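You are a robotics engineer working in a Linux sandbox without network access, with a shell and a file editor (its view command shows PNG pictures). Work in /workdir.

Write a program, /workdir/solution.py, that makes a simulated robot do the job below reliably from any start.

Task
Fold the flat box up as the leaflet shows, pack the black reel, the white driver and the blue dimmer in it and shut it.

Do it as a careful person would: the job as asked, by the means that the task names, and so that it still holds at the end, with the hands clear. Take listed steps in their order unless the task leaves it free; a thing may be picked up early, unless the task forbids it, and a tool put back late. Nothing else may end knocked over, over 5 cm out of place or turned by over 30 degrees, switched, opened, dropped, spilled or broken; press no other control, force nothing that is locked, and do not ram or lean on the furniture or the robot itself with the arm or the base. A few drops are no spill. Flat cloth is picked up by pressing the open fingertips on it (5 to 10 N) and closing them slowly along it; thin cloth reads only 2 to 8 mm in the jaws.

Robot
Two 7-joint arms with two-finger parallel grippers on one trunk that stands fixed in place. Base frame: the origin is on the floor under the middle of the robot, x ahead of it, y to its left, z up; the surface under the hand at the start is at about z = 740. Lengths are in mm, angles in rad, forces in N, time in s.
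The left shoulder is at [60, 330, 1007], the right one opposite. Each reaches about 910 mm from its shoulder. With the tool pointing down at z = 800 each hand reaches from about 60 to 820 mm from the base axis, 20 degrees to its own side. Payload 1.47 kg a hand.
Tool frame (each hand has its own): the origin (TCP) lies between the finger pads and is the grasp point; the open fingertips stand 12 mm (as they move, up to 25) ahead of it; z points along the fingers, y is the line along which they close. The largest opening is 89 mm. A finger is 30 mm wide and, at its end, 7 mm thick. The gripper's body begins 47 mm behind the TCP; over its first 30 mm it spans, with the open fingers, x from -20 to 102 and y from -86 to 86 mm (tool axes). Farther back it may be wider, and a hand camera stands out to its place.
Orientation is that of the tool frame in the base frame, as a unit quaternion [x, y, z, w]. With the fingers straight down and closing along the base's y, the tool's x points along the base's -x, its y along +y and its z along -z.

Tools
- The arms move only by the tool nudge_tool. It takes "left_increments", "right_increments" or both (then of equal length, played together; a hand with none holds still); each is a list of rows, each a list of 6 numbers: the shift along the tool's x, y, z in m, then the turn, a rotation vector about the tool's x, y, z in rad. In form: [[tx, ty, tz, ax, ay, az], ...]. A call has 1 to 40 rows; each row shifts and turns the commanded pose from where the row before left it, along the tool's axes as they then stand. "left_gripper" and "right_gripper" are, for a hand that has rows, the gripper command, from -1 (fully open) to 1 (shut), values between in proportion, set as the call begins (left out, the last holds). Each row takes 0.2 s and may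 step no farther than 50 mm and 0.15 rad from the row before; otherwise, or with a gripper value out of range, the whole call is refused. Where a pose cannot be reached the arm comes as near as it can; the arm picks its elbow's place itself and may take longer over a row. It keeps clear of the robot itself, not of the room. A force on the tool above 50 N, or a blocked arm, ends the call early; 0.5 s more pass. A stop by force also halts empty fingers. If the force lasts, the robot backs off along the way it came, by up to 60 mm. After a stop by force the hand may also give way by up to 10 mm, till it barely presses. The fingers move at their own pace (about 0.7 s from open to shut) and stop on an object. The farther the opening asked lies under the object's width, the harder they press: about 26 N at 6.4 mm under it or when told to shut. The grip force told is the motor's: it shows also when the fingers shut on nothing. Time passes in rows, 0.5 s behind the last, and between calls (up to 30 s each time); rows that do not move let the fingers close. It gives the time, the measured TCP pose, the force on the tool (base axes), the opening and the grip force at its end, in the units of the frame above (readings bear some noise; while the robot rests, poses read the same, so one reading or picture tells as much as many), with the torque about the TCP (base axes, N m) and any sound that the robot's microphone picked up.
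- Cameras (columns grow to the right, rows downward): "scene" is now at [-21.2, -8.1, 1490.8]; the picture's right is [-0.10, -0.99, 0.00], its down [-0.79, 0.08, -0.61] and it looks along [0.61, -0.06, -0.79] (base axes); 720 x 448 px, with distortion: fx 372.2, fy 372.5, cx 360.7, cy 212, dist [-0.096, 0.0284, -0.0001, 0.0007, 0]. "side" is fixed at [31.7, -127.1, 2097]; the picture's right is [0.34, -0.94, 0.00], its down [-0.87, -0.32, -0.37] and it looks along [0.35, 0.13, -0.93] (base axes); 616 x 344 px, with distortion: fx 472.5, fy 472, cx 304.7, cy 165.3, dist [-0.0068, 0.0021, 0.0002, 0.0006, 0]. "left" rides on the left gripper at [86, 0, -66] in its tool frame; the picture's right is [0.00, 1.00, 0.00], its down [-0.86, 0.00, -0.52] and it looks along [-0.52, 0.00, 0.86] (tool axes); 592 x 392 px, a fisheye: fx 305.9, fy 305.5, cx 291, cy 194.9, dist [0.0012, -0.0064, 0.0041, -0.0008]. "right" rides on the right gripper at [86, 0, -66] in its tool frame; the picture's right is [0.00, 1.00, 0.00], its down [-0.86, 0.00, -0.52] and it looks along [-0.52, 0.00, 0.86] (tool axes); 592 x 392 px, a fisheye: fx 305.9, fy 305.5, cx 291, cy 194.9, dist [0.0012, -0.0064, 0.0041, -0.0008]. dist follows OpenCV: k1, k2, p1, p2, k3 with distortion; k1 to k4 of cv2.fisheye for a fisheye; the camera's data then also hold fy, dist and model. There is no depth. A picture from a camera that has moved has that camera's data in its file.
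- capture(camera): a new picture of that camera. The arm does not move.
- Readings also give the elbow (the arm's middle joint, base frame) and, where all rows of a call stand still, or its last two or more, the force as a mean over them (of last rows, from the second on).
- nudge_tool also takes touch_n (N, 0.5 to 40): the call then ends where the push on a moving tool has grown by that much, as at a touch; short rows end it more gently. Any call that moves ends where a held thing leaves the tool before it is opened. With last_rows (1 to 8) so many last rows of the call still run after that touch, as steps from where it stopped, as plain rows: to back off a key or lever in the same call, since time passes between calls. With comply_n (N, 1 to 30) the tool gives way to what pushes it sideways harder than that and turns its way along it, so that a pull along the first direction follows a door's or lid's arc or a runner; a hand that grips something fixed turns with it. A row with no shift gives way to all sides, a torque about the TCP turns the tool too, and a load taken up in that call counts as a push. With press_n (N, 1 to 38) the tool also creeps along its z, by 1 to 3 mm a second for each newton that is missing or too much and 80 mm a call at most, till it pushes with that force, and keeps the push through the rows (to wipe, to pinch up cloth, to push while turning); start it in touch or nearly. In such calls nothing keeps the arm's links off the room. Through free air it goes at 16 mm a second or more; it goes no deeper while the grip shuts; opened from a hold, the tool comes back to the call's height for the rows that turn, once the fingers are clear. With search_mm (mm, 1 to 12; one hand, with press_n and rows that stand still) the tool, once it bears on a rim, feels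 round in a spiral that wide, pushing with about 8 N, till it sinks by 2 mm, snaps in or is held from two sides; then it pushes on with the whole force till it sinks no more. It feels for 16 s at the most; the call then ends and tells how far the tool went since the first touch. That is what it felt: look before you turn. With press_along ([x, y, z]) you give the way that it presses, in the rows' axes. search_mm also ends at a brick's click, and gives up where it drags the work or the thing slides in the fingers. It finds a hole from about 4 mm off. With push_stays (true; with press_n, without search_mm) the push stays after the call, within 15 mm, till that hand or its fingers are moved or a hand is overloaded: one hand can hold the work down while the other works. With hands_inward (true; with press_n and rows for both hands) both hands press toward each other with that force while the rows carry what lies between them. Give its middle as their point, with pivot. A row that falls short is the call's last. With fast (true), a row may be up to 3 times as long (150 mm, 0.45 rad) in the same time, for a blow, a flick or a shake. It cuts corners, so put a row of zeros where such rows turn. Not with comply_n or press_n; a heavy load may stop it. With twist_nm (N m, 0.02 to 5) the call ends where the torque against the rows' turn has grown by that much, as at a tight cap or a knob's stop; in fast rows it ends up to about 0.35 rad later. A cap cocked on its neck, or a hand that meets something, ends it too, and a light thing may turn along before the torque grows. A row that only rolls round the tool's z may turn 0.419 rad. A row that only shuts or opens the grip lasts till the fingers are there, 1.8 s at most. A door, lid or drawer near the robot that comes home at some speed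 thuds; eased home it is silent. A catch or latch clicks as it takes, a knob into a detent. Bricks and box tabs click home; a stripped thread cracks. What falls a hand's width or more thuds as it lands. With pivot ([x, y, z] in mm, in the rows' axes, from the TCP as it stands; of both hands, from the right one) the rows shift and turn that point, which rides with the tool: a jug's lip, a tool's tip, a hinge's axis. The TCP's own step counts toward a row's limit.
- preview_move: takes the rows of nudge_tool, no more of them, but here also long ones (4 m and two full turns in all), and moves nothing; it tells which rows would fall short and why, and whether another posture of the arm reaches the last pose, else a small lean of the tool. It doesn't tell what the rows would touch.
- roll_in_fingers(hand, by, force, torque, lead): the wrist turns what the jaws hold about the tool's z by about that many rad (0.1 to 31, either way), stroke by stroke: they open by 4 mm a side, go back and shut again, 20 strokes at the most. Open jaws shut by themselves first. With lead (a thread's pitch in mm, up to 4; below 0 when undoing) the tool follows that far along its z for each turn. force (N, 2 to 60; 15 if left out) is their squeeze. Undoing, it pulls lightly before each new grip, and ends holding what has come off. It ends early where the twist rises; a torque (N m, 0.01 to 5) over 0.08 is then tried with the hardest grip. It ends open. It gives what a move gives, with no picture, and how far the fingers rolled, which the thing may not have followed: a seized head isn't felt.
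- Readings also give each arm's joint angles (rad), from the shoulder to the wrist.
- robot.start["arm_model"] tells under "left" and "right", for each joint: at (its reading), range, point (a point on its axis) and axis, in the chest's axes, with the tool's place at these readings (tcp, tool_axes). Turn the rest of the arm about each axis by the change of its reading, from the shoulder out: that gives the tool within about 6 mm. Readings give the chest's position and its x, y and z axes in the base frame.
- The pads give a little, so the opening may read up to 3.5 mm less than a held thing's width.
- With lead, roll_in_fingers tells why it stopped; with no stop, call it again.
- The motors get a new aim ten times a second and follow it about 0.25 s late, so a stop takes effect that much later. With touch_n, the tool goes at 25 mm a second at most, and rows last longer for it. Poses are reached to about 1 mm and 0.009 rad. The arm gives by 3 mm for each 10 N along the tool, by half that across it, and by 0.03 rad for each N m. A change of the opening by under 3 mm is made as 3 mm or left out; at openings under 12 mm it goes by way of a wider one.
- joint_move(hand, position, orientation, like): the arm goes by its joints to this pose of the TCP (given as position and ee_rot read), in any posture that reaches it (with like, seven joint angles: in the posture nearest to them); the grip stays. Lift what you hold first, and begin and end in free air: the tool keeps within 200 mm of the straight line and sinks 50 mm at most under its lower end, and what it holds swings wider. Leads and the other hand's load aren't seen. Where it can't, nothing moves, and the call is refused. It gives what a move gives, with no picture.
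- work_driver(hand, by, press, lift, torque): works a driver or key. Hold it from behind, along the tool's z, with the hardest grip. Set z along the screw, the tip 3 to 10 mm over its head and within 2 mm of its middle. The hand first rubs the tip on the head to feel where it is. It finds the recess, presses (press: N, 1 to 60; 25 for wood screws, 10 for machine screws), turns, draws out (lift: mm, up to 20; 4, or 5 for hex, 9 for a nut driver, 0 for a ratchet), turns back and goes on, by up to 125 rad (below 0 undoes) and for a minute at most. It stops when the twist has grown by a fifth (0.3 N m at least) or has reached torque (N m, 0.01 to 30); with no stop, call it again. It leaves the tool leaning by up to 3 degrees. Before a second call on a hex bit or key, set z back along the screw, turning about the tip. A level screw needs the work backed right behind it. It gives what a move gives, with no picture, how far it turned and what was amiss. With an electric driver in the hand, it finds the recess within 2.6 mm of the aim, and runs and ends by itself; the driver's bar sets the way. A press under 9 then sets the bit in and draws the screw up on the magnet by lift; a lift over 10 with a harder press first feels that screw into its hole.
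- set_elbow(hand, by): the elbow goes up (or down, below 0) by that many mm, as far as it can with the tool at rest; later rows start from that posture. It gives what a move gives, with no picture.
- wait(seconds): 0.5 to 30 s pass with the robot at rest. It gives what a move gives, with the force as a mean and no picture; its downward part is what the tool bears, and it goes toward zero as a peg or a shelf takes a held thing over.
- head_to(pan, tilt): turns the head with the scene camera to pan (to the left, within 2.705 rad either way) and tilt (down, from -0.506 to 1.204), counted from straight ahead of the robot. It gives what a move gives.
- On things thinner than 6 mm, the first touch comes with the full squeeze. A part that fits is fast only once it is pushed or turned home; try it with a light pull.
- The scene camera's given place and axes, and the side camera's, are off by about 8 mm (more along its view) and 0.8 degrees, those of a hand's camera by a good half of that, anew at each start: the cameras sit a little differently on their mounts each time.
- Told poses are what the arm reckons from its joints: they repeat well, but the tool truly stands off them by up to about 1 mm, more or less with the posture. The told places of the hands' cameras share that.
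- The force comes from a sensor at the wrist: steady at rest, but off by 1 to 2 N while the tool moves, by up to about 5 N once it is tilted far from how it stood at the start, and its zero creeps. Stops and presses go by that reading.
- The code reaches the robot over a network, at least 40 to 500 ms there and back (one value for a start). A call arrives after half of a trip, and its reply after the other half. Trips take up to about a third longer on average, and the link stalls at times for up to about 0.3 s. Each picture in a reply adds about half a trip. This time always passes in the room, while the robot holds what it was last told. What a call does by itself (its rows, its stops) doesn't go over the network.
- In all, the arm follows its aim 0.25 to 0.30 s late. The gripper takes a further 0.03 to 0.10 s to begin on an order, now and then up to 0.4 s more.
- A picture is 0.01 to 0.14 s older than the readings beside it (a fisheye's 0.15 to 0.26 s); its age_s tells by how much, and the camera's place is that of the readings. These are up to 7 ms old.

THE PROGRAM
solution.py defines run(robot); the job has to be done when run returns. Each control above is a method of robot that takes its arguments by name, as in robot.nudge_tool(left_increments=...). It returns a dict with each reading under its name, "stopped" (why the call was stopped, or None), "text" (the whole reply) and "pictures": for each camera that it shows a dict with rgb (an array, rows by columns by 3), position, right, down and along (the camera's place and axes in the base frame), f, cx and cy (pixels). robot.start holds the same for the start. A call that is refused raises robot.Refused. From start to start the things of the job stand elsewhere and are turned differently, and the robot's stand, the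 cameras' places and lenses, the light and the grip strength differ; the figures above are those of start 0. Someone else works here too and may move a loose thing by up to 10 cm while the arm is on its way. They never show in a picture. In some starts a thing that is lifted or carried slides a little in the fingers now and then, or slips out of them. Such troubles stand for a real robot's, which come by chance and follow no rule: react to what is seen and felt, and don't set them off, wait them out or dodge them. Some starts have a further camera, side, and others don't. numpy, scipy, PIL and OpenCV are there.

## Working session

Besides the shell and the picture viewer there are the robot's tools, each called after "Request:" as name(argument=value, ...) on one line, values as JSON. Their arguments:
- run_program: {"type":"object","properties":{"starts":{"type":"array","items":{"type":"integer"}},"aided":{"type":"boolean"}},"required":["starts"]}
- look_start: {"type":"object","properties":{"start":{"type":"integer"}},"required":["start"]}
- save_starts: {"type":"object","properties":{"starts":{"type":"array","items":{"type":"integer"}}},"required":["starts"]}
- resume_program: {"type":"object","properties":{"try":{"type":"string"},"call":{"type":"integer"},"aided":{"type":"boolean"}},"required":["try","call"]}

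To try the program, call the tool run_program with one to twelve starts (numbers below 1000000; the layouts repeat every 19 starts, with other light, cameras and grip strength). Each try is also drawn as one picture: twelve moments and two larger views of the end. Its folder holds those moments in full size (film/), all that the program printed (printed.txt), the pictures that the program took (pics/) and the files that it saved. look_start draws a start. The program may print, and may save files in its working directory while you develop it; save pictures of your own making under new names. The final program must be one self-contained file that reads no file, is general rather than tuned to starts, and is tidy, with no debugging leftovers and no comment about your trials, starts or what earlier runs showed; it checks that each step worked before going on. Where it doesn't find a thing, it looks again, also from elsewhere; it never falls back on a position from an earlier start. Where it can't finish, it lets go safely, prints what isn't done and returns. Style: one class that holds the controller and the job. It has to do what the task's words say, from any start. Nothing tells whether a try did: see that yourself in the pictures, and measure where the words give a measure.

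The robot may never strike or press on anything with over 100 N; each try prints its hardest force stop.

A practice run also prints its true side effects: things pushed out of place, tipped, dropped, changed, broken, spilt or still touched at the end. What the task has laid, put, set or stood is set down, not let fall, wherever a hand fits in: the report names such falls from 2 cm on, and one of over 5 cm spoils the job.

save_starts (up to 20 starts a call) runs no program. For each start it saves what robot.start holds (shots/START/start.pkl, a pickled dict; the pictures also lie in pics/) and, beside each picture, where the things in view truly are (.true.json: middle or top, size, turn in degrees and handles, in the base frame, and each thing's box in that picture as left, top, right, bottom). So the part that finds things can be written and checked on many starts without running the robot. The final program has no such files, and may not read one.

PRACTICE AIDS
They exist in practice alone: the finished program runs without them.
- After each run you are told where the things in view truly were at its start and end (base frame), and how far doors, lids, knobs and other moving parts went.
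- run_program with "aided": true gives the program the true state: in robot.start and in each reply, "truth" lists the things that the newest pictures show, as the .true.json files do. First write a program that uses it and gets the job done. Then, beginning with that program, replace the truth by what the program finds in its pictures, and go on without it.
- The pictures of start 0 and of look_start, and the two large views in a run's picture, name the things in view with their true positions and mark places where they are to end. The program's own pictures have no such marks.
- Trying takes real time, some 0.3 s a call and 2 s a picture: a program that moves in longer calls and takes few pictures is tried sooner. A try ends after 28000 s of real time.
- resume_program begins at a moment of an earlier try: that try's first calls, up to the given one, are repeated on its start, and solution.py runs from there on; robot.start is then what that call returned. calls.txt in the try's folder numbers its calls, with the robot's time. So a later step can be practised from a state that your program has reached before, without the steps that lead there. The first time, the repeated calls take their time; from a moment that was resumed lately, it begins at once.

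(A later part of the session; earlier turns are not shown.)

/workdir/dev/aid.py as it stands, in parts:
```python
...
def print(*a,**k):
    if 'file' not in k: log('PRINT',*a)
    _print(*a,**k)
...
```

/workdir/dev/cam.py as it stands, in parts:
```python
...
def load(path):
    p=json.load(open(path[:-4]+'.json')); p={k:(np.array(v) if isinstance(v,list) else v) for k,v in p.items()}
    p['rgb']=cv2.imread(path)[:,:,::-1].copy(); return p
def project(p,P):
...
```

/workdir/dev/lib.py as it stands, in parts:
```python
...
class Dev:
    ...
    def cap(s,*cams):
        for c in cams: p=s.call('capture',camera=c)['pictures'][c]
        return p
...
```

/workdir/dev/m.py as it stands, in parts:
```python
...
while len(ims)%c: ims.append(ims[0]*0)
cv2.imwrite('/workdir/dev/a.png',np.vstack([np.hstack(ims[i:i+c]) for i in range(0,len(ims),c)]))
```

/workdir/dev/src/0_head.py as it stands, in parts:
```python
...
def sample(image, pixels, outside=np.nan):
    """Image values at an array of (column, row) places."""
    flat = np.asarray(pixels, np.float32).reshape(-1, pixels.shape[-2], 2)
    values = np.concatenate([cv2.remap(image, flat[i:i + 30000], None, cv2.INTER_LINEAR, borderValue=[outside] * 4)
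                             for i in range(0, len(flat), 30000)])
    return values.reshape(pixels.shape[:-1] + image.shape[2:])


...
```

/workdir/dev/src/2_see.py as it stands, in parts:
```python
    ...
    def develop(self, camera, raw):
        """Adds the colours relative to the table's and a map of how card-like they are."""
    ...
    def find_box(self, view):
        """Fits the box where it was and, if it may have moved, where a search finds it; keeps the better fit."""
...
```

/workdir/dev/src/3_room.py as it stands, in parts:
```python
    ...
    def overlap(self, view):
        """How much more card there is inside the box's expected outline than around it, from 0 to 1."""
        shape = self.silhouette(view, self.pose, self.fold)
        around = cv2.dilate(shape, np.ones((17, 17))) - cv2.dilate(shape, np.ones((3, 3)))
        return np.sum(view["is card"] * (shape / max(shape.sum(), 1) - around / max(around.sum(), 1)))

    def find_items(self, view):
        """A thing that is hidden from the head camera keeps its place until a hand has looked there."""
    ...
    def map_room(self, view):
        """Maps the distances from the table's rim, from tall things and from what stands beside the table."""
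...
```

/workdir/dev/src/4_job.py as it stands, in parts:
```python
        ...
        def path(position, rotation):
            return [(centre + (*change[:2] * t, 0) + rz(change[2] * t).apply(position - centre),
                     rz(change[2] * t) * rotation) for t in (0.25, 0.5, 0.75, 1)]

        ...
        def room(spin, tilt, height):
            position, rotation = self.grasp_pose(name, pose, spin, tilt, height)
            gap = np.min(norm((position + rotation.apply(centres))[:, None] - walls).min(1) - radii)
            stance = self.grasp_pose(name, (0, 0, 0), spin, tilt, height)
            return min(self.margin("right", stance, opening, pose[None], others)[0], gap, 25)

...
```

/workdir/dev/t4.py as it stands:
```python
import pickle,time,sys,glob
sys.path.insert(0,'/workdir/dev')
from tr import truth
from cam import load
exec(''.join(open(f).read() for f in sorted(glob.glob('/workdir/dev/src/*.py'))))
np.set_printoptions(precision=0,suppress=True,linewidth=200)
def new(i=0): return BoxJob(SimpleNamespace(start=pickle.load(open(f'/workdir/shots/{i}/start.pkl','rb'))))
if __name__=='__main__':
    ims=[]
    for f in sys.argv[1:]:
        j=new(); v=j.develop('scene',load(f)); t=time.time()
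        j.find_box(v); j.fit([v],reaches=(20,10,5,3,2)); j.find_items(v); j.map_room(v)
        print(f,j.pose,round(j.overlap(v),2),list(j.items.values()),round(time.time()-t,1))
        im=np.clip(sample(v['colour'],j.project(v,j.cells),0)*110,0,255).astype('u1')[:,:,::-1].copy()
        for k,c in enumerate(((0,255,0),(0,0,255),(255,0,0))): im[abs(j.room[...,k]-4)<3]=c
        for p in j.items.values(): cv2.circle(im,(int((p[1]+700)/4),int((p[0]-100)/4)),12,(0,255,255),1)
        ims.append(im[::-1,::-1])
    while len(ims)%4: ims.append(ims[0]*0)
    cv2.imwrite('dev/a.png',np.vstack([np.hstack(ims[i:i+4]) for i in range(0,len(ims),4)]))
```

Request:
run_program(starts=[60,61,97,0,95,96,98,99,100,101,102,103], aided=true)

```text
start 60: the program ran to its end; ended at 7 s after 4 calls; force stops 0; side effects: none; picture: runs/052_start60/film.png
truly, at the start (base frame, mm): flat box middle [585.0, -3.0, 741.0], turned 2.0 degrees; black reel middle [512.0, -359.0, 748.0], turned -20.0 degrees; flat box inside top [585.0, -1.0, 743.0], turned 2.0 degrees; white driver middle [634.0, -277.0, 749.0], turned 106.0 degrees; blue dimmer middle [721.0, -249.0, 749.0], turned 7.0 degrees; flat box left back ear middle [474.0, 103.0, 741.0], turned to 0.0 degrees (shut 90.0, open 0.0); flat box left side middle [479.0, -7.0, 741.0], turned to 0.0 degrees (shut 90.0, open 0.0); flat box back wall middle [580.0, 108.0, 741.0], turned to -0.0 degrees (shut 90.0, open 0.0); flat box left lid wing middle [480.0, 213.0, 741.0], turned to 0.0 degrees (shut 90.0, open 0.0); flat box lid middle [576.0, 214.0, 741.0], turned to 0.0 degrees (shut 90.0, open 0.0); flat box left front ear middle [483.0, -120.0, 741.0], turned to -0.0 degrees (shut 90.0, open 0.0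); flat box inner wall middle [591.0, -169.0, 741.0], turned to 0.0 degrees (shut 90.0, open 0.0); flat box front wall middle [589.0, -114.0, 741.0], turned to -0.0 degrees (shut 90.0, open 0.0); flat box wall top middle [590.0, -142.0, 741.0], turned to -0.0 degrees (shut 90.0, open 0.0); flat box right back ear middle [686.0, 112.0, 741.0], turned to 0.0 degrees (shut 90.0, open 0.0); flat box right side middle [691.0, 1.0, 741.0], turned to 0.0 degrees (shut 90.0, open 0.0)
truly, at the end (base frame, mm): flat box middle [585.0, -3.0, 741.0], turned 2.0 degrees; black reel middle [512.0, -359.0, 748.0], turned -20.0 degrees; flat box inside top [585.0, -1.0, 743.0], turned 2.0 degrees; white driver middle [634.0, -277.0, 749.0], turned 106.0 degrees; blue dimmer middle [721.0, -249.0, 749.0], turned 7.0 degrees
truly, parts that move: flat box left back ear turns from 90 (shut) to 0 (open) degrees: 0 at the start, 0 to 0 on the way, 0 at the end; flat box left side turns from 90 (shut) to 0 (open) degrees: 0 at the start, 0 to 0 on the way, 0 at the end; flat box back wall turns from 90 (shut) to 0 (open) degrees: -0 at the start, -0 to -0 on the way, -0 at the end; flat box left lid wing turns from 90 (shut) to 0 (open) degrees: 0 at the start, 0 to 0 on the way, 0 at the end; flat box lid turns from 90 (shut) to 0 (open) degrees: 0 at the start, 0 to 0 on the way, 0 at the end; flat box left front ear turns from 90 (shut) to 0 (open) degrees: -0 at the start, -0 to -0 on the way, -0 at the end; flat box inner wall turns from 90 (shut) to 0 (open) degrees: 0 at the start, 0 to 0 on the way, 0 at the end; flat box front wall turns from 90 (shut) to 0 (open) degrees: -0 at the start, -0 to -0 on the way, -0 at the end

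start 61: the program ran to its end; ended at 9 s after 5 calls; force stops 0; side effects: none; picture: runs/052_start61/film.png
truly, at the start (base frame, mm): flat box middle [425.0, 66.0, 741.0], turned 21.0 degrees; black reel middle [376.0, -230.0, 748.0], turned -141.0 degrees; flat box inside top [425.0, 67.0, 743.0], turned 21.0 degrees; white driver middle [691.0, -87.0, 749.0], turned 136.0 degrees; blue dimmer middle [582.0, -162.0, 749.0], turned 121.0 degrees; flat box back wall middle [386.0, 170.0, 741.0], turned to -0.0 degrees (shut 90.0, open 0.0); flat box left side middle [326.0, 28.0, 741.0], turned to 0.0 degrees (shut 90.0, open 0.0); flat box left back ear middle [287.0, 132.0, 741.0], turned to 0.0 degrees (shut 90.0, open 0.0); flat box inner wall middle [484.0, -90.0, 741.0], turned to 0.0 degrees (shut 90.0, open 0.0); flat box right side middle [525.0, 103.0, 741.0], turned to 0.0 degrees (shut 90.0, open 0.0); flat box right back ear middle [485.0, 207.0, 741.0], turned to 0.0 degrees (shut 90.0, open 0.0); flat box front wall middle [465.0, -38.0, 741.0], turned to -0.0 degrees (shut 90.0, open 0.0); flat box wall top middle [474.0, -64.0, 741.0], turned to -0.0 degrees (shut 90.0, open 0.0); flat box left front ear middle [366.0, -77.0, 741.0], turned to -0.0 degrees (shut 90.0, open 0.0); flat box lid middle [348.0, 269.0, 741.0], turned to 0.0 degrees (shut 90.0, open 0.0); flat box left lid wing middle [258.0, 238.0, 741.0], turned to 0.0 degrees (shut 90.0, open 0.0)
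truly, at the end (base frame, mm): flat box middle [425.0, 66.0, 741.0], turned 21.0 degrees; black reel middle [376.0, -230.0, 748.0], turned -141.0 degrees; flat box inside top [425.0, 67.0, 743.0], turned 21.0 degrees; white driver middle [691.0, -87.0, 749.0], turned 136.0 degrees; blue dimmer middle [582.0, -162.0, 749.0], turned 121.0 degrees; flat box lid flap middle [313.0, 364.0, 741.0], turned to 0.0 degrees (shut 90.0, open 0.0)
truly, parts that move: flat box back wall turns from 90 (shut) to 0 (open) degrees: -0 at the start, -0 to -0 on the way, -0 at the end; flat box left side turns from 90 (shut) to 0 (open) degrees: 0 at the start, 0 to 0 on the way, 0 at the end; flat box left back ear turns from 90 (shut) to 0 (open) degrees: 0 at the start, 0 to 0 on the way, 0 at the end; flat box inner wall turns from 90 (shut) to 0 (open) degrees: 0 at the start, 0 to 0 on the way, 0 at the end; flat box right side turns from 90 (shut) to 0 (open) degrees: 0 at the start, 0 to 0 on the way, 0 at the end; flat box right back ear turns from 90 (shut) to 0 (open) degrees: 0 at the start, 0 to 0 on the way, 0 at the end; flat box front wall turns from 90 (shut) to 0 (open) degrees: -0 at the start, -0 to -0 on the way, -0 at the end; flat box wall top turns from 90 (shut) to 0 (open) degrees: -0 at the start, -0 to -0 on the way, -0 at the end

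start 97: the program ran to its end; ended at 9 s after 4 calls; force stops 0; side effects: none; picture: runs/052_start97/film.png
truly, at the start (base frame, mm): flat box middle [369.0, 78.0, 741.0], turned -9.0 degrees; black reel middle [276.0, -172.0, 748.0], turned -74.0 degrees; flat box inside top [369.0, 80.0, 743.0], turned -9.0 degrees; white driver middle [387.0, -237.0, 749.0], turned -73.0 degrees; blue dimmer middle [533.0, -76.0, 749.0], turned 178.0 degrees; box leaflet middle [647.0, 192.0, 873.0], turned -98.0 degrees; flat box right side middle [474.0, 62.0, 741.0], turned to 0.0 degrees (shut 90.0, open 0.0); flat box right back ear middle [490.0, 171.0, 741.0], turned to 0.0 degrees (shut 90.0, open 0.0); flat box right front ear middle [457.0, -49.0, 741.0], turned to -0.0 degrees (shut 90.0, open 0.0); flat box back wall middle [386.0, 188.0, 741.0], turned to -0.0 degrees (shut 90.0, open 0.0); flat box right lid wing middle [497.0, 282.0, 741.0], turned to 0.0 degrees (shut 90.0, open 0.0); flat box front wall middle [352.0, -32.0, 741.0], turned to -0.0 degrees (shut 90.0, open 0.0); flat box wall top middle [348.0, -60.0, 741.0], turned to -0.0 degrees (shut 90.0, open 0.0); flat box lid middle [401.0, 293.0, 741.0], turned to 0.0 degrees (shut 90.0, open 0.0); flat box inner wall middle [344.0, -87.0, 741.0], turned to 0.0 degrees (shut 90.0, open 0.0); flat box left side middle [264.0, 94.0, 741.0], turned to 0.0 degrees (shut 90.0, open 0.0)
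truly, at the end (base frame, mm): flat box middle [369.0, 78.0, 741.0], turned -9.0 degrees; black reel middle [276.0, -172.0, 748.0], turned -74.0 degrees; flat box inside top [369.0, 80.0, 743.0], turned -9.0 degrees; white driver middle [387.0, -237.0, 749.0], turned -73.0 degrees; blue dimmer middle [533.0, -76.0, 749.0], turned 178.0 degrees; flat box lid flap middle [417.0, 393.0, 741.0], turned to 0.0 degrees (shut 90.0, open 0.0); white tray middle [410.0, 628.0, 753.0], turned -90.0 degrees
truly, parts that move: flat box right side turns from 90 (shut) to 0 (open) degrees: 0 at the start, 0 to 0 on the way, 0 at the end; flat box right back ear turns from 90 (shut) to 0 (open) degrees: 0 at the start, 0 to 0 on the way, 0 at the end; flat box right front ear turns from 90 (shut) to 0 (open) degrees: -0 at the start, -0 to -0 on the way, -0 at the end; flat box back wall turns from 90 (shut) to 0 (open) degrees: -0 at the start, -0 to -0 on the way, -0 at the end; flat box right lid wing turns from 90 (shut) to 0 (open) degrees: 0 at the start, 0 to 0 on the way, 0 at the end; flat box front wall turns from 90 (shut) to 0 (open) degrees: -0 at the start, -0 to -0 on the way, -0 at the end; flat box wall top turns from 90 (shut) to 0 (open) degrees: -0 at the start, -0 to -0 on the way, -0 at the end; flat box lid turns from 90 (shut) to 0 (open) degrees: 0 at the start, 0 to 0 on the way, 0 at the end

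start 0: the program ran to its end; ended at 9 s after 5 calls; force stops 0; side effects: none; picture: runs/052_start0/film.png
truly, at the start (base frame, mm): flat box middle [503.0, 103.0, 741.0], turned 34.0 degrees; black reel middle [529.0, -162.0, 748.0], turned -102.0 degrees; flat box inside top [503.0, 105.0, 743.0], turned 34.0 degrees; white driver middle [731.0, -273.0, 749.0], turned 161.0 degrees; blue dimmer middle [632.0, -182.0, 749.0], turned -84.0 degrees; flat box back wall middle [442.0, 196.0, 741.0], turned to -0.0 degrees (shut 90.0, open 0.0); flat box left back ear middle [354.0, 136.0, 741.0], turned to 0.0 degrees (shut 90.0, open 0.0); flat box left side middle [415.0, 44.0, 741.0], turned to 0.0 degrees (shut 90.0, open 0.0); flat box right back ear middle [530.0, 254.0, 741.0], turned to 0.0 degrees (shut 90.0, open 0.0); flat box right side middle [592.0, 162.0, 741.0], turned to -0.0 degrees (shut 90.0, open 0.0); flat box lid middle [383.0, 284.0, 741.0], turned to -0.0 degrees (shut 90.0, open 0.0); flat box left lid wing middle [301.0, 233.0, 741.0], turned to 0.0 degrees (shut 90.0, open 0.0); flat box front wall middle [565.0, 11.0, 741.0], turned to -0.0 degrees (shut 90.0, open 0.0); flat box left front ear middle [478.0, -49.0, 741.0], turned to -0.0 degrees (shut 90.0, open 0.0); flat box right lid wing middle [461.0, 340.0, 741.0], turned to 0.0 degrees (shut 90.0, open 0.0); flat box wall top middle [581.0, -12.0, 741.0], turned to -0.0 degrees (shut 90.0, open 0.0)
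truly, at the end (base frame, mm): flat box middle [503.0, 103.0, 741.0], turned 34.0 degrees; black reel middle [529.0, -162.0, 748.0], turned -102.0 degrees; flat box inside top [503.0, 105.0, 743.0], turned 34.0 degrees; white driver middle [731.0, -273.0, 749.0], turned 161.0 degrees; blue dimmer middle [632.0, -182.0, 749.0], turned -84.0 degrees; flat box lid flap middle [326.0, 368.0, 741.0], turned to 0.0 degrees (shut 90.0, open 0.0); flat box right lid wing middle [461.0, 340.0, 741.0], turned to 0.0 degrees (shut 90.0, open 0.0)
truly, parts that move: flat box back wall turns from 90 (shut) to 0 (open) degrees: -0 at the start, -0 to -0 on the way, -0 at the end; flat box left back ear turns from 90 (shut) to 0 (open) degrees: 0 at the start, 0 to 0 on the way, 0 at the end; flat box left side turns from 90 (shut) to 0 (open) degrees: 0 at the start, 0 to 0 on the way, 0 at the end; flat box right back ear turns from 90 (shut) to 0 (open) degrees: 0 at the start, 0 to 0 on the way, 0 at the end; flat box right side turns from 90 (shut) to 0 (open) degrees: -0 at the start, -0 to -0 on the way, -0 at the end; flat box lid turns from 90 (shut) to 0 (open) degrees: -0 at the start, -0 to -0 on the way, -0 at the end; flat box left lid wing turns from 90 (shut) to 0 (open) degrees: 0 at the start, 0 to 0 on the way, 0 at the end; flat box front wall turns from 90 (shut) to 0 (open) degrees: -0 at the start, -0 to -0 on the way, -0 at the end

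start 95: the program ran to its end; ended at 8 s after 5 calls; force stops 0; side effects: none; picture: runs/052_start95/film.png
truly, at the start (base frame, mm): flat box middle [503.0, 103.0, 741.0], turned 34.0 degrees; black reel middle [529.0, -162.0, 748.0], turned -102.0 degrees; flat box inside top [503.0, 105.0, 743.0], turned 34.0 degrees; white driver middle [731.0, -273.0, 749.0], turned 161.0 degrees; blue dimmer middle [632.0, -182.0, 749.0], turned -84.0 degrees; flat box back wall middle [442.0, 196.0, 741.0], turned to -0.0 degrees (shut 90.0, open 0.0); flat box left back ear middle [354.0, 136.0, 741.0], turned to 0.0 degrees (shut 90.0, open 0.0); flat box left side middle [415.0, 44.0, 741.0], turned to 0.0 degrees (shut 90.0, open 0.0); flat box right back ear middle [530.0, 254.0, 741.0], turned to 0.0 degrees (shut 90.0, open 0.0); flat box right side middle [592.0, 162.0, 741.0], turned to -0.0 degrees (shut 90.0, open 0.0); flat box lid middle [383.0, 284.0, 741.0], turned to -0.0 degrees (shut 90.0, open 0.0); flat box left front ear middle [478.0, -49.0, 741.0], turned to -0.0 degrees (shut 90.0, open 0.0); flat box left lid wing middle [301.0, 233.0, 741.0], turned to 0.0 degrees (shut 90.0, open 0.0); flat box front wall middle [565.0, 11.0, 741.0], turned to -0.0 degrees (shut 90.0, open 0.0); flat box right lid wing middle [461.0, 340.0, 741.0], turned to 0.0 degrees (shut 90.0, open 0.0); flat box wall top middle [581.0, -12.0, 741.0], turned to -0.0 degrees (shut 90.0, open 0.0)
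truly, at the end (base frame, mm): flat box middle [503.0, 103.0, 741.0], turned 34.0 degrees; black reel middle [529.0, -162.0, 748.0], turned -102.0 degrees; flat box inside top [503.0, 105.0, 743.0], turned 34.0 degrees; white driver middle [731.0, -273.0, 749.0], turned 161.0 degrees; blue dimmer middle [632.0, -182.0, 749.0], turned -84.0 degrees; flat box lid flap middle [326.0, 368.0, 741.0], turned to 0.0 degrees (shut 90.0, open 0.0); flat box right lid wing middle [461.0, 340.0, 741.0], turned to 0.0 degrees (shut 90.0, open 0.0)
truly, parts that move: flat box back wall turns from 90 (shut) to 0 (open) degrees: -0 at the start, -0 to -0 on the way, -0 at the end; flat box left back ear turns from 90 (shut) to 0 (open) degrees: 0 at the start, 0 to 0 on the way, 0 at the end; flat box left side turns from 90 (shut) to 0 (open) degrees: 0 at the start, 0 to 0 on the way, 0 at the end; flat box right back ear turns from 90 (shut) to 0 (open) degrees: 0 at the start, 0 to 0 on the way, 0 at the end; flat box right side turns from 90 (shut) to 0 (open) degrees: -0 at the start, -0 to -0 on the way, -0 at the end; flat box lid turns from 90 (shut) to 0 (open) degrees: -0 at the start, -0 to -0 on the way, -0 at the end; flat box left front ear turns from 90 (shut) to 0 (open) degrees: -0 at the start, -0 to -0 on the way, -0 at the end; flat box left lid wing turns from 90 (shut) to 0 (open) degrees: 0 at the start, 0 to 0 on the way, 0 at the end

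start 96: the program ran to its end; ended at 10 s after 5 calls; force stops 0; side effects: none; picture: runs/052_start96/film.png
truly, at the start (base frame, mm): flat box middle [441.0, 150.0, 741.0], turned 38.0 degrees; black reel middle [597.0, -192.0, 748.0], turned -163.0 degrees; flat box inside top [440.0, 151.0, 743.0], turned 38.0 degrees; white driver middle [440.0, -182.0, 749.0], turned 159.0 degrees; blue dimmer middle [323.0, -46.0, 749.0], turned -60.0 degrees; box leaflet middle [703.0, 209.0, 873.0], turned -80.0 degrees; flat box right side middle [525.0, 215.0, 741.0], turned to -0.0 degrees (shut 90.0, open 0.0); flat box right front ear middle [593.0, 126.0, 741.0], turned to -0.0 degrees (shut 90.0, open 0.0); flat box right back ear middle [457.0, 302.0, 741.0], turned to 0.0 degrees (shut 90.0, open 0.0); flat box front wall middle [509.0, 62.0, 741.0], turned to -0.0 degrees (shut 90.0, open 0.0); flat box wall top middle [526.0, 40.0, 741.0], turned to -0.0 degrees (shut 90.0, open 0.0); flat box inner wall middle [543.0, 18.0, 741.0], turned to 0.0 degrees (shut 90.0, open 0.0); flat box back wall middle [373.0, 238.0, 741.0], turned to -0.0 degrees (shut 90.0, open 0.0); flat box left side middle [357.0, 85.0, 741.0], turned to 0.0 degrees (shut 90.0, open 0.0); flat box left front ear middle [426.0, -4.0, 741.0], turned to -0.0 degrees (shut 90.0, open 0.0); flat box right lid wing middle [382.0, 383.0, 741.0], turned to 0.0 degrees (shut 90.0, open 0.0)
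truly, at the end (base frame, mm): flat box middle [441.0, 150.0, 741.0], turned 38.0 degrees; black reel middle [597.0, -192.0, 748.0], turned -163.0 degrees; flat box inside top [440.0, 151.0, 743.0], turned 38.0 degrees; white driver middle [440.0, -182.0, 749.0], turned 159.0 degrees; blue dimmer middle [323.0, -46.0, 749.0], turned -60.0 degrees; flat box right lid wing middle [382.0, 383.0, 741.0], turned to 0.0 degrees (shut 90.0, open 0.0); flat box lid flap middle [246.0, 402.0, 741.0], turned to 0.0 degrees (shut 90.0, open 0.0)
truly, parts that move: flat box right side turns from 90 (shut) to 0 (open) degrees: -0 at the start, -0 to -0 on the way, -0 at the end; flat box right front ear turns from 90 (shut) to 0 (open) degrees: -0 at the start, -0 to -0 on the way, -0 at the end; flat box right back ear turns from 90 (shut) to 0 (open) degrees: 0 at the start, 0 to 0 on the way, 0 at the end; flat box front wall turns from 90 (shut) to 0 (open) degrees: -0 at the start, -0 to -0 on the way, -0 at the end; flat box wall top turns from 90 (shut) to 0 (open) degrees: -0 at the start, -0 to -0 on the way, -0 at the end; flat box inner wall turns from 90 (shut) to 0 (open) degrees: 0 at the start, 0 to 0 on the way, 0 at the end; flat box back wall turns from 90 (shut) to 0 (open) degrees: -0 at the start, -0 to -0 on the way, -0 at the end; flat box left side turns from 90 (shut) to 0 (open) degrees: 0 at the start, 0 to 0 on the way, 0 at the end

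start 98: the program ran to its end; ended at 8 s after 4 calls; force stops 0; side effects: none; picture: runs/052_start98/film.png
truly, at the start (base frame, mm): flat box middle [585.0, -3.0, 741.0], turned 2.0 degrees; black reel middle [512.0, -359.0, 748.0], turned -20.0 degrees; flat box inside top [585.0, -1.0, 743.0], turned 2.0 degrees; white driver middle [634.0, -277.0, 749.0], turned 106.0 degrees; blue dimmer middle [721.0, -249.0, 749.0], turned 7.0 degrees; flat box left side middle [479.0, -7.0, 741.0], turned to 0.0 degrees (shut 90.0, open 0.0); flat box left back ear middle [474.0, 103.0, 741.0], turned to 0.0 degrees (shut 90.0, open 0.0); flat box left front ear middle [483.0, -120.0, 741.0], turned to -0.0 degrees (shut 90.0, open 0.0); flat box back wall middle [580.0, 108.0, 741.0], turned to -0.0 degrees (shut 90.0, open 0.0); flat box front wall middle [589.0, -114.0, 741.0], turned to -0.0 degrees (shut 90.0, open 0.0); flat box left lid wing middle [480.0, 213.0, 741.0], turned to 0.0 degrees (shut 90.0, open 0.0); flat box wall top middle [590.0, -142.0, 741.0], turned to -0.0 degrees (shut 90.0, open 0.0); flat box lid middle [576.0, 214.0, 741.0], turned to 0.0 degrees (shut 90.0, open 0.0); flat box right side middle [691.0, 1.0, 741.0], turned to 0.0 degrees (shut 90.0, open 0.0); flat box inner wall middle [591.0, -169.0, 741.0], turned to 0.0 degrees (shut 90.0, open 0.0); flat box right back ear middle [686.0, 112.0, 741.0], turned to 0.0 degrees (shut 90.0, open 0.0)
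truly, at the end (base frame, mm): flat box middle [585.0, -3.0, 741.0], turned 2.0 degrees; black reel middle [512.0, -359.0, 748.0], turned -20.0 degrees; flat box inside top [585.0, -1.0, 743.0], turned 2.0 degrees; white driver middle [634.0, -277.0, 749.0], turned 106.0 degrees; blue dimmer middle [721.0, -249.0, 749.0], turned 7.0 degrees
truly, parts that move: flat box left side turns from 90 (shut) to 0 (open) degrees: 0 at the start, 0 to 0 on the way, 0 at the end; flat box left back ear turns from 90 (shut) to 0 (open) degrees: 0 at the start, 0 to 0 on the way, 0 at the end; flat box left front ear turns from 90 (shut) to 0 (open) degrees: -0 at the start, -0 to -0 on the way, -0 at the end; flat box back wall turns from 90 (shut) to 0 (open) degrees: -0 at the start, -0 to -0 on the way, -0 at the end; flat box front wall turns from 90 (shut) to 0 (open) degrees: -0 at the start, -0 to -0 on the way, -0 at the end; flat box left lid wing turns from 90 (shut) to 0 (open) degrees: 0 at the start, 0 to 0 on the way, 0 at the end; flat box wall top turns from 90 (shut) to 0 (open) degrees: -0 at the start, -0 to -0 on the way, -0 at the end; flat box lid turns from 90 (shut) to 0 (open) degrees: 0 at the start, 0 to 0 on the way, 0 at the end

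start 99: the program ran to its end; ended at 8 s after 4 calls; force stops 0; side effects: none; picture: runs/052_start99/film.png
truly, at the start (base frame, mm): flat box middle [425.0, 66.0, 741.0], turned 21.0 degrees; black reel middle [376.0, -230.0, 748.0], turned -141.0 degrees; flat box inside top [425.0, 67.0, 743.0], turned 21.0 degrees; white driver middle [691.0, -87.0, 749.0], turned 136.0 degrees; blue dimmer middle [582.0, -162.0, 749.0], turned 121.0 degrees; flat box right side middle [525.0, 103.0, 741.0], turned to 0.0 degrees (shut 90.0, open 0.0); flat box right front ear middle [564.0, -2.0, 741.0], turned to -0.0 degrees (shut 90.0, open 0.0); flat box right back ear middle [485.0, 207.0, 741.0], turned to 0.0 degrees (shut 90.0, open 0.0); flat box front wall middle [465.0, -38.0, 741.0], turned to -0.0 degrees (shut 90.0, open 0.0); flat box back wall middle [386.0, 170.0, 741.0], turned to -0.0 degrees (shut 90.0, open 0.0); flat box wall top middle [474.0, -64.0, 741.0], turned to -0.0 degrees (shut 90.0, open 0.0); box leaflet middle [709.0, 244.0, 873.0], turned -81.0 degrees; flat box inner wall middle [484.0, -90.0, 741.0], turned to 0.0 degrees (shut 90.0, open 0.0); flat box left side middle [326.0, 28.0, 741.0], turned to 0.0 degrees (shut 90.0, open 0.0); flat box left front ear middle [366.0, -77.0, 741.0], turned to -0.0 degrees (shut 90.0, open 0.0); flat box left back ear middle [287.0, 132.0, 741.0], turned to 0.0 degrees (shut 90.0, open 0.0)
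truly, at the end (base frame, mm): flat box middle [425.0, 66.0, 741.0], turned 21.0 degrees; black reel middle [376.0, -230.0, 748.0], turned -141.0 degrees; flat box inside top [425.0, 67.0, 743.0], turned 21.0 degrees; white driver middle [691.0, -87.0, 749.0], turned 136.0 degrees; blue dimmer middle [582.0, -162.0, 749.0], turned 121.0 degrees; flat box lid flap middle [313.0, 364.0, 741.0], turned to 0.0 degrees (shut 90.0, open 0.0)
truly, parts that move: flat box right side turns from 90 (shut) to 0 (open) degrees: 0 at the start, 0 to 0 on the way, 0 at the end; flat box right front ear turns from 90 (shut) to 0 (open) degrees: -0 at the start, -0 to -0 on the way, -0 at the end; flat box right back ear turns from 90 (shut) to 0 (open) degrees: 0 at the start, 0 to 0 on the way, 0 at the end; flat box front wall turns from 90 (shut) to 0 (open) degrees: -0 at the start, -0 to -0 on the way, -0 at the end; flat box back wall turns from 90 (shut) to 0 (open) degrees: -0 at the start, -0 to -0 on the way, -0 at the end; flat box wall top turns from 90 (shut) to 0 (open) degrees: -0 at the start, -0 to -0 on the way, -0 at the end; flat box inner wall turns from 90 (shut) to 0 (open) degrees: 0 at the start, 0 to 0 on the way, 0 at the end; flat box left side turns from 90 (shut) to 0 (open) degrees: 0 at the start, 0 to 0 on the way, 0 at the end

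start 100: the program ran to its end; ended at 10 s after 3 calls; force stops 0; side effects: none; picture: runs/052_start100/film.png
truly, at the start (base frame, mm): flat box middle [391.0, 52.0, 741.0], turned 18.0 degrees; black reel middle [394.0, -204.0, 748.0], turned 39.0 degrees; flat box inside top [391.0, 53.0, 743.0], turned 18.0 degrees; white driver middle [283.0, -215.0, 749.0], turned -98.0 degrees; blue dimmer middle [520.0, -209.0, 749.0], turned -27.0 degrees; flat box front wall middle [425.0, -54.0, 741.0], turned to -0.0 degrees (shut 90.0, open 0.0); flat box left side middle [290.0, 19.0, 741.0], turned to 0.0 degrees (shut 90.0, open 0.0); flat box right side middle [493.0, 84.0, 741.0], turned to 0.0 degrees (shut 90.0, open 0.0); flat box wall top middle [434.0, -81.0, 741.0], turned to -0.0 degrees (shut 90.0, open 0.0); flat box inner wall middle [442.0, -107.0, 741.0], turned to 0.0 degrees (shut 90.0, open 0.0); flat box back wall middle [357.0, 158.0, 741.0], turned to -0.0 degrees (shut 90.0, open 0.0); flat box left front ear middle [325.0, -88.0, 741.0], turned to -0.0 degrees (shut 90.0, open 0.0); flat box right front ear middle [527.0, -23.0, 741.0], turned to -0.0 degrees (shut 90.0, open 0.0); flat box left back ear middle [257.0, 125.0, 741.0], turned to 0.0 degrees (shut 90.0, open 0.0); flat box right back ear middle [459.0, 189.0, 741.0], turned to 0.0 degrees (shut 90.0, open 0.0); box leaflet middle [689.0, 91.0, 873.0], turned -78.0 degrees
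truly, at the end (base frame, mm): flat box middle [391.0, 52.0, 741.0], turned 18.0 degrees; black reel middle [394.0, -204.0, 748.0], turned 39.0 degrees; flat box inside top [391.0, 53.0, 743.0], turned 18.0 degrees; white driver middle [283.0, -215.0, 749.0], turned -98.0 degrees; blue dimmer middle [520.0, -209.0, 749.0], turned -27.0 degrees; white tray middle [410.0, 628.0, 753.0], turned -90.0 degrees; flat box lid flap middle [294.0, 355.0, 741.0], turned to 0.0 degrees (shut 90.0, open 0.0)
truly, parts that move: flat box front wall turns from 90 (shut) to 0 (open) degrees: -0 at the start, -0 to -0 on the way, -0 at the end; flat box left side turns from 90 (shut) to 0 (open) degrees: 0 at the start, 0 to 0 on the way, 0 at the end; flat box right side turns from 90 (shut) to 0 (open) degrees: 0 at the start, 0 to 0 on the way, 0 at the end; flat box wall top turns from 90 (shut) to 0 (open) degrees: -0 at the start, -0 to -0 on the way, -0 at the end; flat box inner wall turns from 90 (shut) to 0 (open) degrees: 0 at the start, 0 to 0 on the way, 0 at the end; flat box back wall turns from 90 (shut) to 0 (open) degrees: -0 at the start, -0 to -0 on the way, -0 at the end; flat box left front ear turns from 90 (shut) to 0 (open) degrees: -0 at the start, -0 to -0 on the way, -0 at the end; flat box right front ear turns from 90 (shut) to 0 (open) degrees: -0 at the start, -0 to -0 on the way, -0 at the end

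start 101: the program ran to its end; ended at 8 s after 4 calls; force stops 0; side effects: none; picture: runs/052_start101/film.png
truly, at the start (base frame, mm): flat box middle [472.0, 167.0, 741.0], turned -3.0 degrees; black reel middle [330.0, -36.0, 748.0], turned 165.0 degrees; flat box inside top [472.0, 169.0, 743.0], turned -3.0 degrees; white driver middle [580.0, -176.0, 749.0], turned 100.0 degrees; blue dimmer middle [469.0, -115.0, 749.0], turned -177.0 degrees; flat box back wall middle [478.0, 279.0, 741.0], turned to -0.0 degrees (shut 90.0, open 0.0); flat box right side middle [578.0, 162.0, 741.0], turned to 0.0 degrees (shut 90.0, open 0.0); flat box left side middle [366.0, 173.0, 741.0], turned to 0.0 degrees (shut 90.0, open 0.0); flat box right back ear middle [584.0, 272.0, 741.0], turned to 0.0 degrees (shut 90.0, open 0.0); flat box left back ear middle [372.0, 284.0, 741.0], turned to 0.0 degrees (shut 90.0, open 0.0); flat box front wall middle [466.0, 56.0, 741.0], turned to -0.0 degrees (shut 90.0, open 0.0); flat box lid middle [484.0, 384.0, 741.0], turned to 0.0 degrees (shut 90.0, open 0.0); flat box wall top middle [464.0, 28.0, 741.0], turned to -0.0 degrees (shut 90.0, open 0.0); flat box inner wall middle [463.0, 1.0, 741.0], turned to 0.0 degrees (shut 90.0, open 0.0); flat box right front ear middle [572.0, 49.0, 741.0], turned to -0.0 degrees (shut 90.0, open 0.0); flat box left front ear middle [360.0, 61.0, 741.0], turned to -0.0 degrees (shut 90.0, open 0.0)
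truly, at the end (base frame, mm): flat box middle [472.0, 167.0, 741.0], turned -3.0 degrees; black reel middle [330.0, -36.0, 748.0], turned 165.0 degrees; flat box inside top [472.0, 169.0, 743.0], turned -3.0 degrees; white driver middle [580.0, -176.0, 749.0], turned 100.0 degrees; blue dimmer middle [469.0, -115.0, 749.0], turned -177.0 degrees; flat box left lid wing middle [388.0, 393.0, 741.0], turned to 0.0 degrees (shut 90.0, open 0.0); flat box lid flap middle [489.0, 486.0, 741.0], turned to 0.0 degrees (shut 90.0, open 0.0); flat box lid middle [484.0, 384.0, 741.0], turned to 0.0 degrees (shut 90.0, open 0.0)
truly, parts that move: flat box back wall turns from 90 (shut) to 0 (open) degrees: -0 at the start, -0 to -0 on the way, -0 at the end; flat box right side turns from 90 (shut) to 0 (open) degrees: 0 at the start, 0 to 0 on the way, 0 at the end; flat box left side turns from 90 (shut) to 0 (open) degrees: 0 at the start, 0 to 0 on the way, 0 at the end; flat box right back ear turns from 90 (shut) to 0 (open) degrees: 0 at the start, 0 to 0 on the way, 0 at the end; flat box left back ear turns from 90 (shut) to 0 (open) degrees: 0 at the start, 0 to 0 on the way, 0 at the end; flat box front wall turns from 90 (shut) to 0 (open) degrees: -0 at the start, -0 to -0 on the way, -0 at the end; flat box lid turns from 90 (shut) to 0 (open) degrees: 0 at the start, 0 to 0 on the way, 0 at the end; flat box wall top turns from 90 (shut) to 0 (open) degrees: -0 at the start, -0 to -0 on the way, -0 at the end

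start 102: the program ran to its end; ended at 13 s after 5 calls; force stops 0; side effects: none; picture: runs/052_start102/film.png
truly, at the start (base frame, mm): flat box middle [457.0, 28.0, 741.0], turned 5.0 degrees; black reel middle [365.0, -288.0, 748.0], turned -18.0 degrees; flat box inside top [457.0, 30.0, 743.0], turned 5.0 degrees; white driver middle [465.0, -347.0, 749.0], turned 151.0 degrees; blue dimmer middle [636.0, -242.0, 749.0], turned -98.0 degrees; flat box left side middle [351.0, 19.0, 741.0], turned to 0.0 degrees (shut 90.0, open 0.0); flat box left back ear middle [342.0, 130.0, 741.0], turned to 0.0 degrees (shut 90.0, open 0.0); flat box back wall middle [448.0, 139.0, 741.0], turned to -0.0 degrees (shut 90.0, open 0.0); flat box left front ear middle [361.0, -93.0, 741.0], turned to -0.0 degrees (shut 90.0, open 0.0); flat box front wall middle [467.0, -82.0, 741.0], turned to -0.0 degrees (shut 90.0, open 0.0); flat box right side middle [563.0, 38.0, 741.0], turned to 0.0 degrees (shut 90.0, open 0.0); flat box wall top middle [469.0, -110.0, 741.0], turned to -0.0 degrees (shut 90.0, open 0.0); flat box right back ear middle [553.0, 148.0, 741.0], turned to 0.0 degrees (shut 90.0, open 0.0); flat box left lid wing middle [343.0, 240.0, 741.0], turned to 0.0 degrees (shut 90.0, open 0.0); flat box lid middle [438.0, 245.0, 741.0], turned to 0.0 degrees (shut 90.0, open 0.0); flat box inner wall middle [471.0, -138.0, 741.0], turned to 0.0 degrees (shut 90.0, open 0.0)
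truly, at the end (base frame, mm): flat box middle [457.0, 28.0, 741.0], turned 5.0 degrees; black reel middle [365.0, -288.0, 748.0], turned -18.0 degrees; flat box inside top [457.0, 30.0, 743.0], turned 5.0 degrees; white driver middle [465.0, -347.0, 749.0], turned 151.0 degrees; blue dimmer middle [636.0, -242.0, 749.0], turned -98.0 degrees; white tray middle [460.0, 578.0, 753.0], turned -90.0 degrees; flat box lid flap middle [430.0, 346.0, 741.0], turned to 0.0 degrees (shut 90.0, open 0.0)
truly, parts that move: flat box left side turns from 90 (shut) to 0 (open) degrees: 0 at the start, 0 to 0 on the way, 0 at the end; flat box left back ear turns from 90 (shut) to 0 (open) degrees: 0 at the start, 0 to 0 on the way, 0 at the end; flat box back wall turns from 90 (shut) to 0 (open) degrees: -0 at the start, -0 to -0 on the way, -0 at the end; flat box left front ear turns from 90 (shut) to 0 (open) degrees: -0 at the start, -0 to -0 on the way, -0 at the end; flat box front wall turns from 90 (shut) to 0 (open) degrees: -0 at the start, -0 to -0 on the way, -0 at the end; flat box right side turns from 90 (shut) to 0 (open) degrees: 0 at the start, 0 to 0 on the way, 0 at the end; flat box wall top turns from 90 (shut) to 0 (open) degrees: -0 at the start, -0 to -0 on the way, -0 at the end; flat box right back ear turns from 90 (shut) to 0 (open) degrees: 0 at the start, 0 to 0 on the way, 0 at the end

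start 103: the program ran to its end; ended at 10 s after 4 calls; force stops 0; side effects: none; picture: runs/052_start103/film.png
truly, at the start (base frame, mm): flat box middle [485.0, 221.0, 741.0], turned 21.0 degrees; black reel middle [461.0, -184.0, 748.0], turned 150.0 degrees; flat box inside top [484.0, 223.0, 743.0], turned 21.0 degrees; white driver middle [448.0, -22.0, 749.0], turned -168.0 degrees; blue dimmer middle [703.0, -60.0, 749.0], turned -64.0 degrees; flat box back wall middle [445.0, 325.0, 741.0], turned to -0.0 degrees (shut 90.0, open 0.0); flat box right side middle [584.0, 259.0, 741.0], turned to -0.0 degrees (shut 90.0, open 0.0); flat box left side middle [386.0, 183.0, 741.0], turned to 0.0 degrees (shut 90.0, open 0.0); flat box front wall middle [525.0, 117.0, 741.0], turned to -0.0 degrees (shut 90.0, open 0.0); flat box wall top middle [535.0, 91.0, 741.0], turned to -0.0 degrees (shut 90.0, open 0.0); flat box right back ear middle [544.0, 363.0, 741.0], turned to 0.0 degrees (shut 90.0, open 0.0); flat box left back ear middle [346.0, 287.0, 741.0], turned to 0.0 degrees (shut 90.0, open 0.0); flat box right front ear middle [624.0, 154.0, 741.0], turned to -0.0 degrees (shut 90.0, open 0.0); flat box left front ear middle [426.0, 78.0, 741.0], turned to -0.0 degrees (shut 90.0, open 0.0); flat box inner wall middle [544.0, 66.0, 741.0], turned to -0.0 degrees (shut 90.0, open 0.0); flat box lid middle [407.0, 424.0, 741.0], turned to -0.0 degrees (shut 90.0, open 0.0)
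truly, at the end (base frame, mm): flat box middle [485.0, 221.0, 741.0], turned 21.0 degrees; black reel middle [461.0, -184.0, 748.0], turned 150.0 degrees; flat box inside top [484.0, 223.0, 743.0], turned 21.0 degrees; white driver middle [448.0, -22.0, 749.0], turned -168.0 degrees; blue dimmer middle [703.0, -60.0, 749.0], turned -64.0 degrees; flat box lid middle [407.0, 424.0, 741.0], turned to -0.0 degrees (shut 90.0, open 0.0); flat box lid flap middle [371.0, 519.0, 741.0], turned to 0.0 degrees (shut 90.0, open 0.0); flat box right lid wing middle [496.0, 462.0, 741.0], turned to 0.0 degrees (shut 90.0, open 0.0); flat box left lid wing middle [316.0, 393.0, 741.0], turned to 0.0 degrees (shut 90.0, open 0.0); flat box back wall middle [445.0, 325.0, 741.0], turned to -0.0 degrees (shut 90.0, open 0.0)
truly, parts that move: flat box back wall turns from 90 (shut) to 0 (open) degrees: -0 at the start, -0 to -0 on the way, -0 at the end; flat box right side turns from 90 (shut) to 0 (open) degrees: -0 at the start, -0 to -0 on the way, -0 at the end; flat box left side turns from 90 (shut) to 0 (open) degrees: 0 at the start, 0 to 0 on the way, 0 at the end; flat box front wall turns from 90 (shut) to 0 (open) degrees: -0 at the start, -0 to -0 on the way, -0 at the end; flat box wall top turns from 90 (shut) to 0 (open) degrees: -0 at the start, -0 to -0 on the way, -0 at the end; flat box right back ear turns from 90 (shut) to 0 (open) degrees: 0 at the start, 0 to 0 on the way, 0 at the end; flat box left back ear turns from 90 (shut) to 0 (open) degrees: 0 at the start, 0 to 0 on the way, 0 at the end; flat box right front ear turns from 90 (shut) to 0 (open) degrees: -0 at the start, -0 to -0 on the way, -0 at the end
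```

```bash
cd /workdir && for d in runs/052_*; do n=${d##*start}; cp $d/survey.pkl dev/data/survey_$n.pkl; done; cat > dev/room.py <<'E'
# room.py [keys]: map_room on surveys (sN) and start shots (N); 3 passes to show drift
import sys; sys.path.insert(0,'/workdir/dev')
from t4 import *
import t4
def raw(k):
    if k[0]=='s': return pickle.load(open(f'/workdir/dev/data/survey_{k[1:]}.pkl','rb'))[0]
    return pickle.load(open(f'/workdir/shots/{k}/start.pkl','rb'))['pictures']['scene']
if __name__=='__main__':
    ims=[]
    for k in sys.argv[1:]:
        j=new(); g=[]
        for it in range(3):
            v=j.develop('scene',raw(k)); g.append(j.grey['scene'][1])
            if it==0 or 1: ok=j.find_box(v)
            if not ok: break
            j.find_items(v); j.map_room(v)
        im=np.clip(sample(v['colour'],j.project(v,j.cells),0)*110,0,255).astype('u1')[:,:,::-1].copy()
        if ok:
            t=j.cells[j.room[...,0]>0]
            print(k,'grey',np.array(g),j.pose,round(j.overlap(v),2),len(j.items),'front',t[:,0].min(),'y',t[:,1].min(),t[:,1].max(),'tall',(j.room[...,1]<0).sum())
            for i,c in enumerate(((0,255,0),(0,0,255))): im[abs(j.room[...,i]-4)<3]=c
            for p in j.items.values(): cv2.circle(im,(int((p[1]+700)/4),int((p[0]-100)/4)),12,(0,255,255),1)
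        else: print(k,'no box')
        im=im[::-1,::-1].copy(); cv2.putText(im,k,(3,220),0,.6,(0,255,255),2); ims.append(im)
    while len(ims)%4: ims.append(ims[0]*0)
    cv2.imwrite('/workdir/dev/a.png',np.vstack([np.hstack(ims[i:i+4]) for i in range(0,len(ims),4)]))
E
python3 dev/room.py s60 s61 s97 s0 s95 s96 s98 s99 s100 s101 s102 s103
python3 - <<'E'
import pickle,cv2,numpy as np
ims=[pickle.load(open(f'/workdir/dev/data/survey_{k}.pkl','rb'))[0]['rgb'][:,:,::-1] for k in (60,97,61,0)]
print([i.shape for i in ims])
ims=[cv2.resize(i,(720,448)) for i in ims]
cv2.imwrite('/workdir/dev/b.png',np.vstack([np.hstack(ims[:2]),np.hstack(ims[2:])]))
E
```

```text
s60 grey [184. 182. 182.] [584.   3.   3.] 0.92 3 front 356.0 y -656.0 424.0 tall 7648
s61 grey [103. 101. 101.] [420.  66.  21.] 0.93 3 front 248.0 y -584.0 532.0 tall 11803
s97 no box
s0 grey [131. 129. 129.] [521.  89.  33.] 0.89 3 front 364.0 y -660.0 468.0 tall 7476
s95 grey [121. 119. 119.] [518.  90.  34.] 0.93 3 front 364.0 y -652.0 464.0 tall 7570
s96 grey [104. 102. 102.] [462. 158.  37.] 0.92 3 front 272.0 y -560.0 536.0 tall 11445
s98 grey [108. 105. 105.] [561.  -0.   2.] 0.94 3 front 332.0 y -672.0 416.0 tall 8556
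s99 grey [102.  96.  96.] [432.  61.  22.] 0.93 3 front 256.0 y -592.0 172.0 tall 3095
s100 grey [87. 83. 83.] [393.  49.  18.] 0.96 3 front 204.0 y -644.0 472.0 tall 12805
s101 grey [120. 121. 121.] [474. 176.  -3.] 0.96 3 front 256.0 y -560.0 532.0 tall 9341
s102 grey [111. 111. 111.] [449.  43.   5.] 0.94 3 front 248.0 y -652.0 428.0 tall 9698
s103 grey [100. 110. 110.] [482. 203.  21.] 0.94 3 front 348.0 y 60.0 600.0 tall 9673
[(448, 720, 3), (448, 720, 3), (448, 720, 3), (448, 720, 3)]
```

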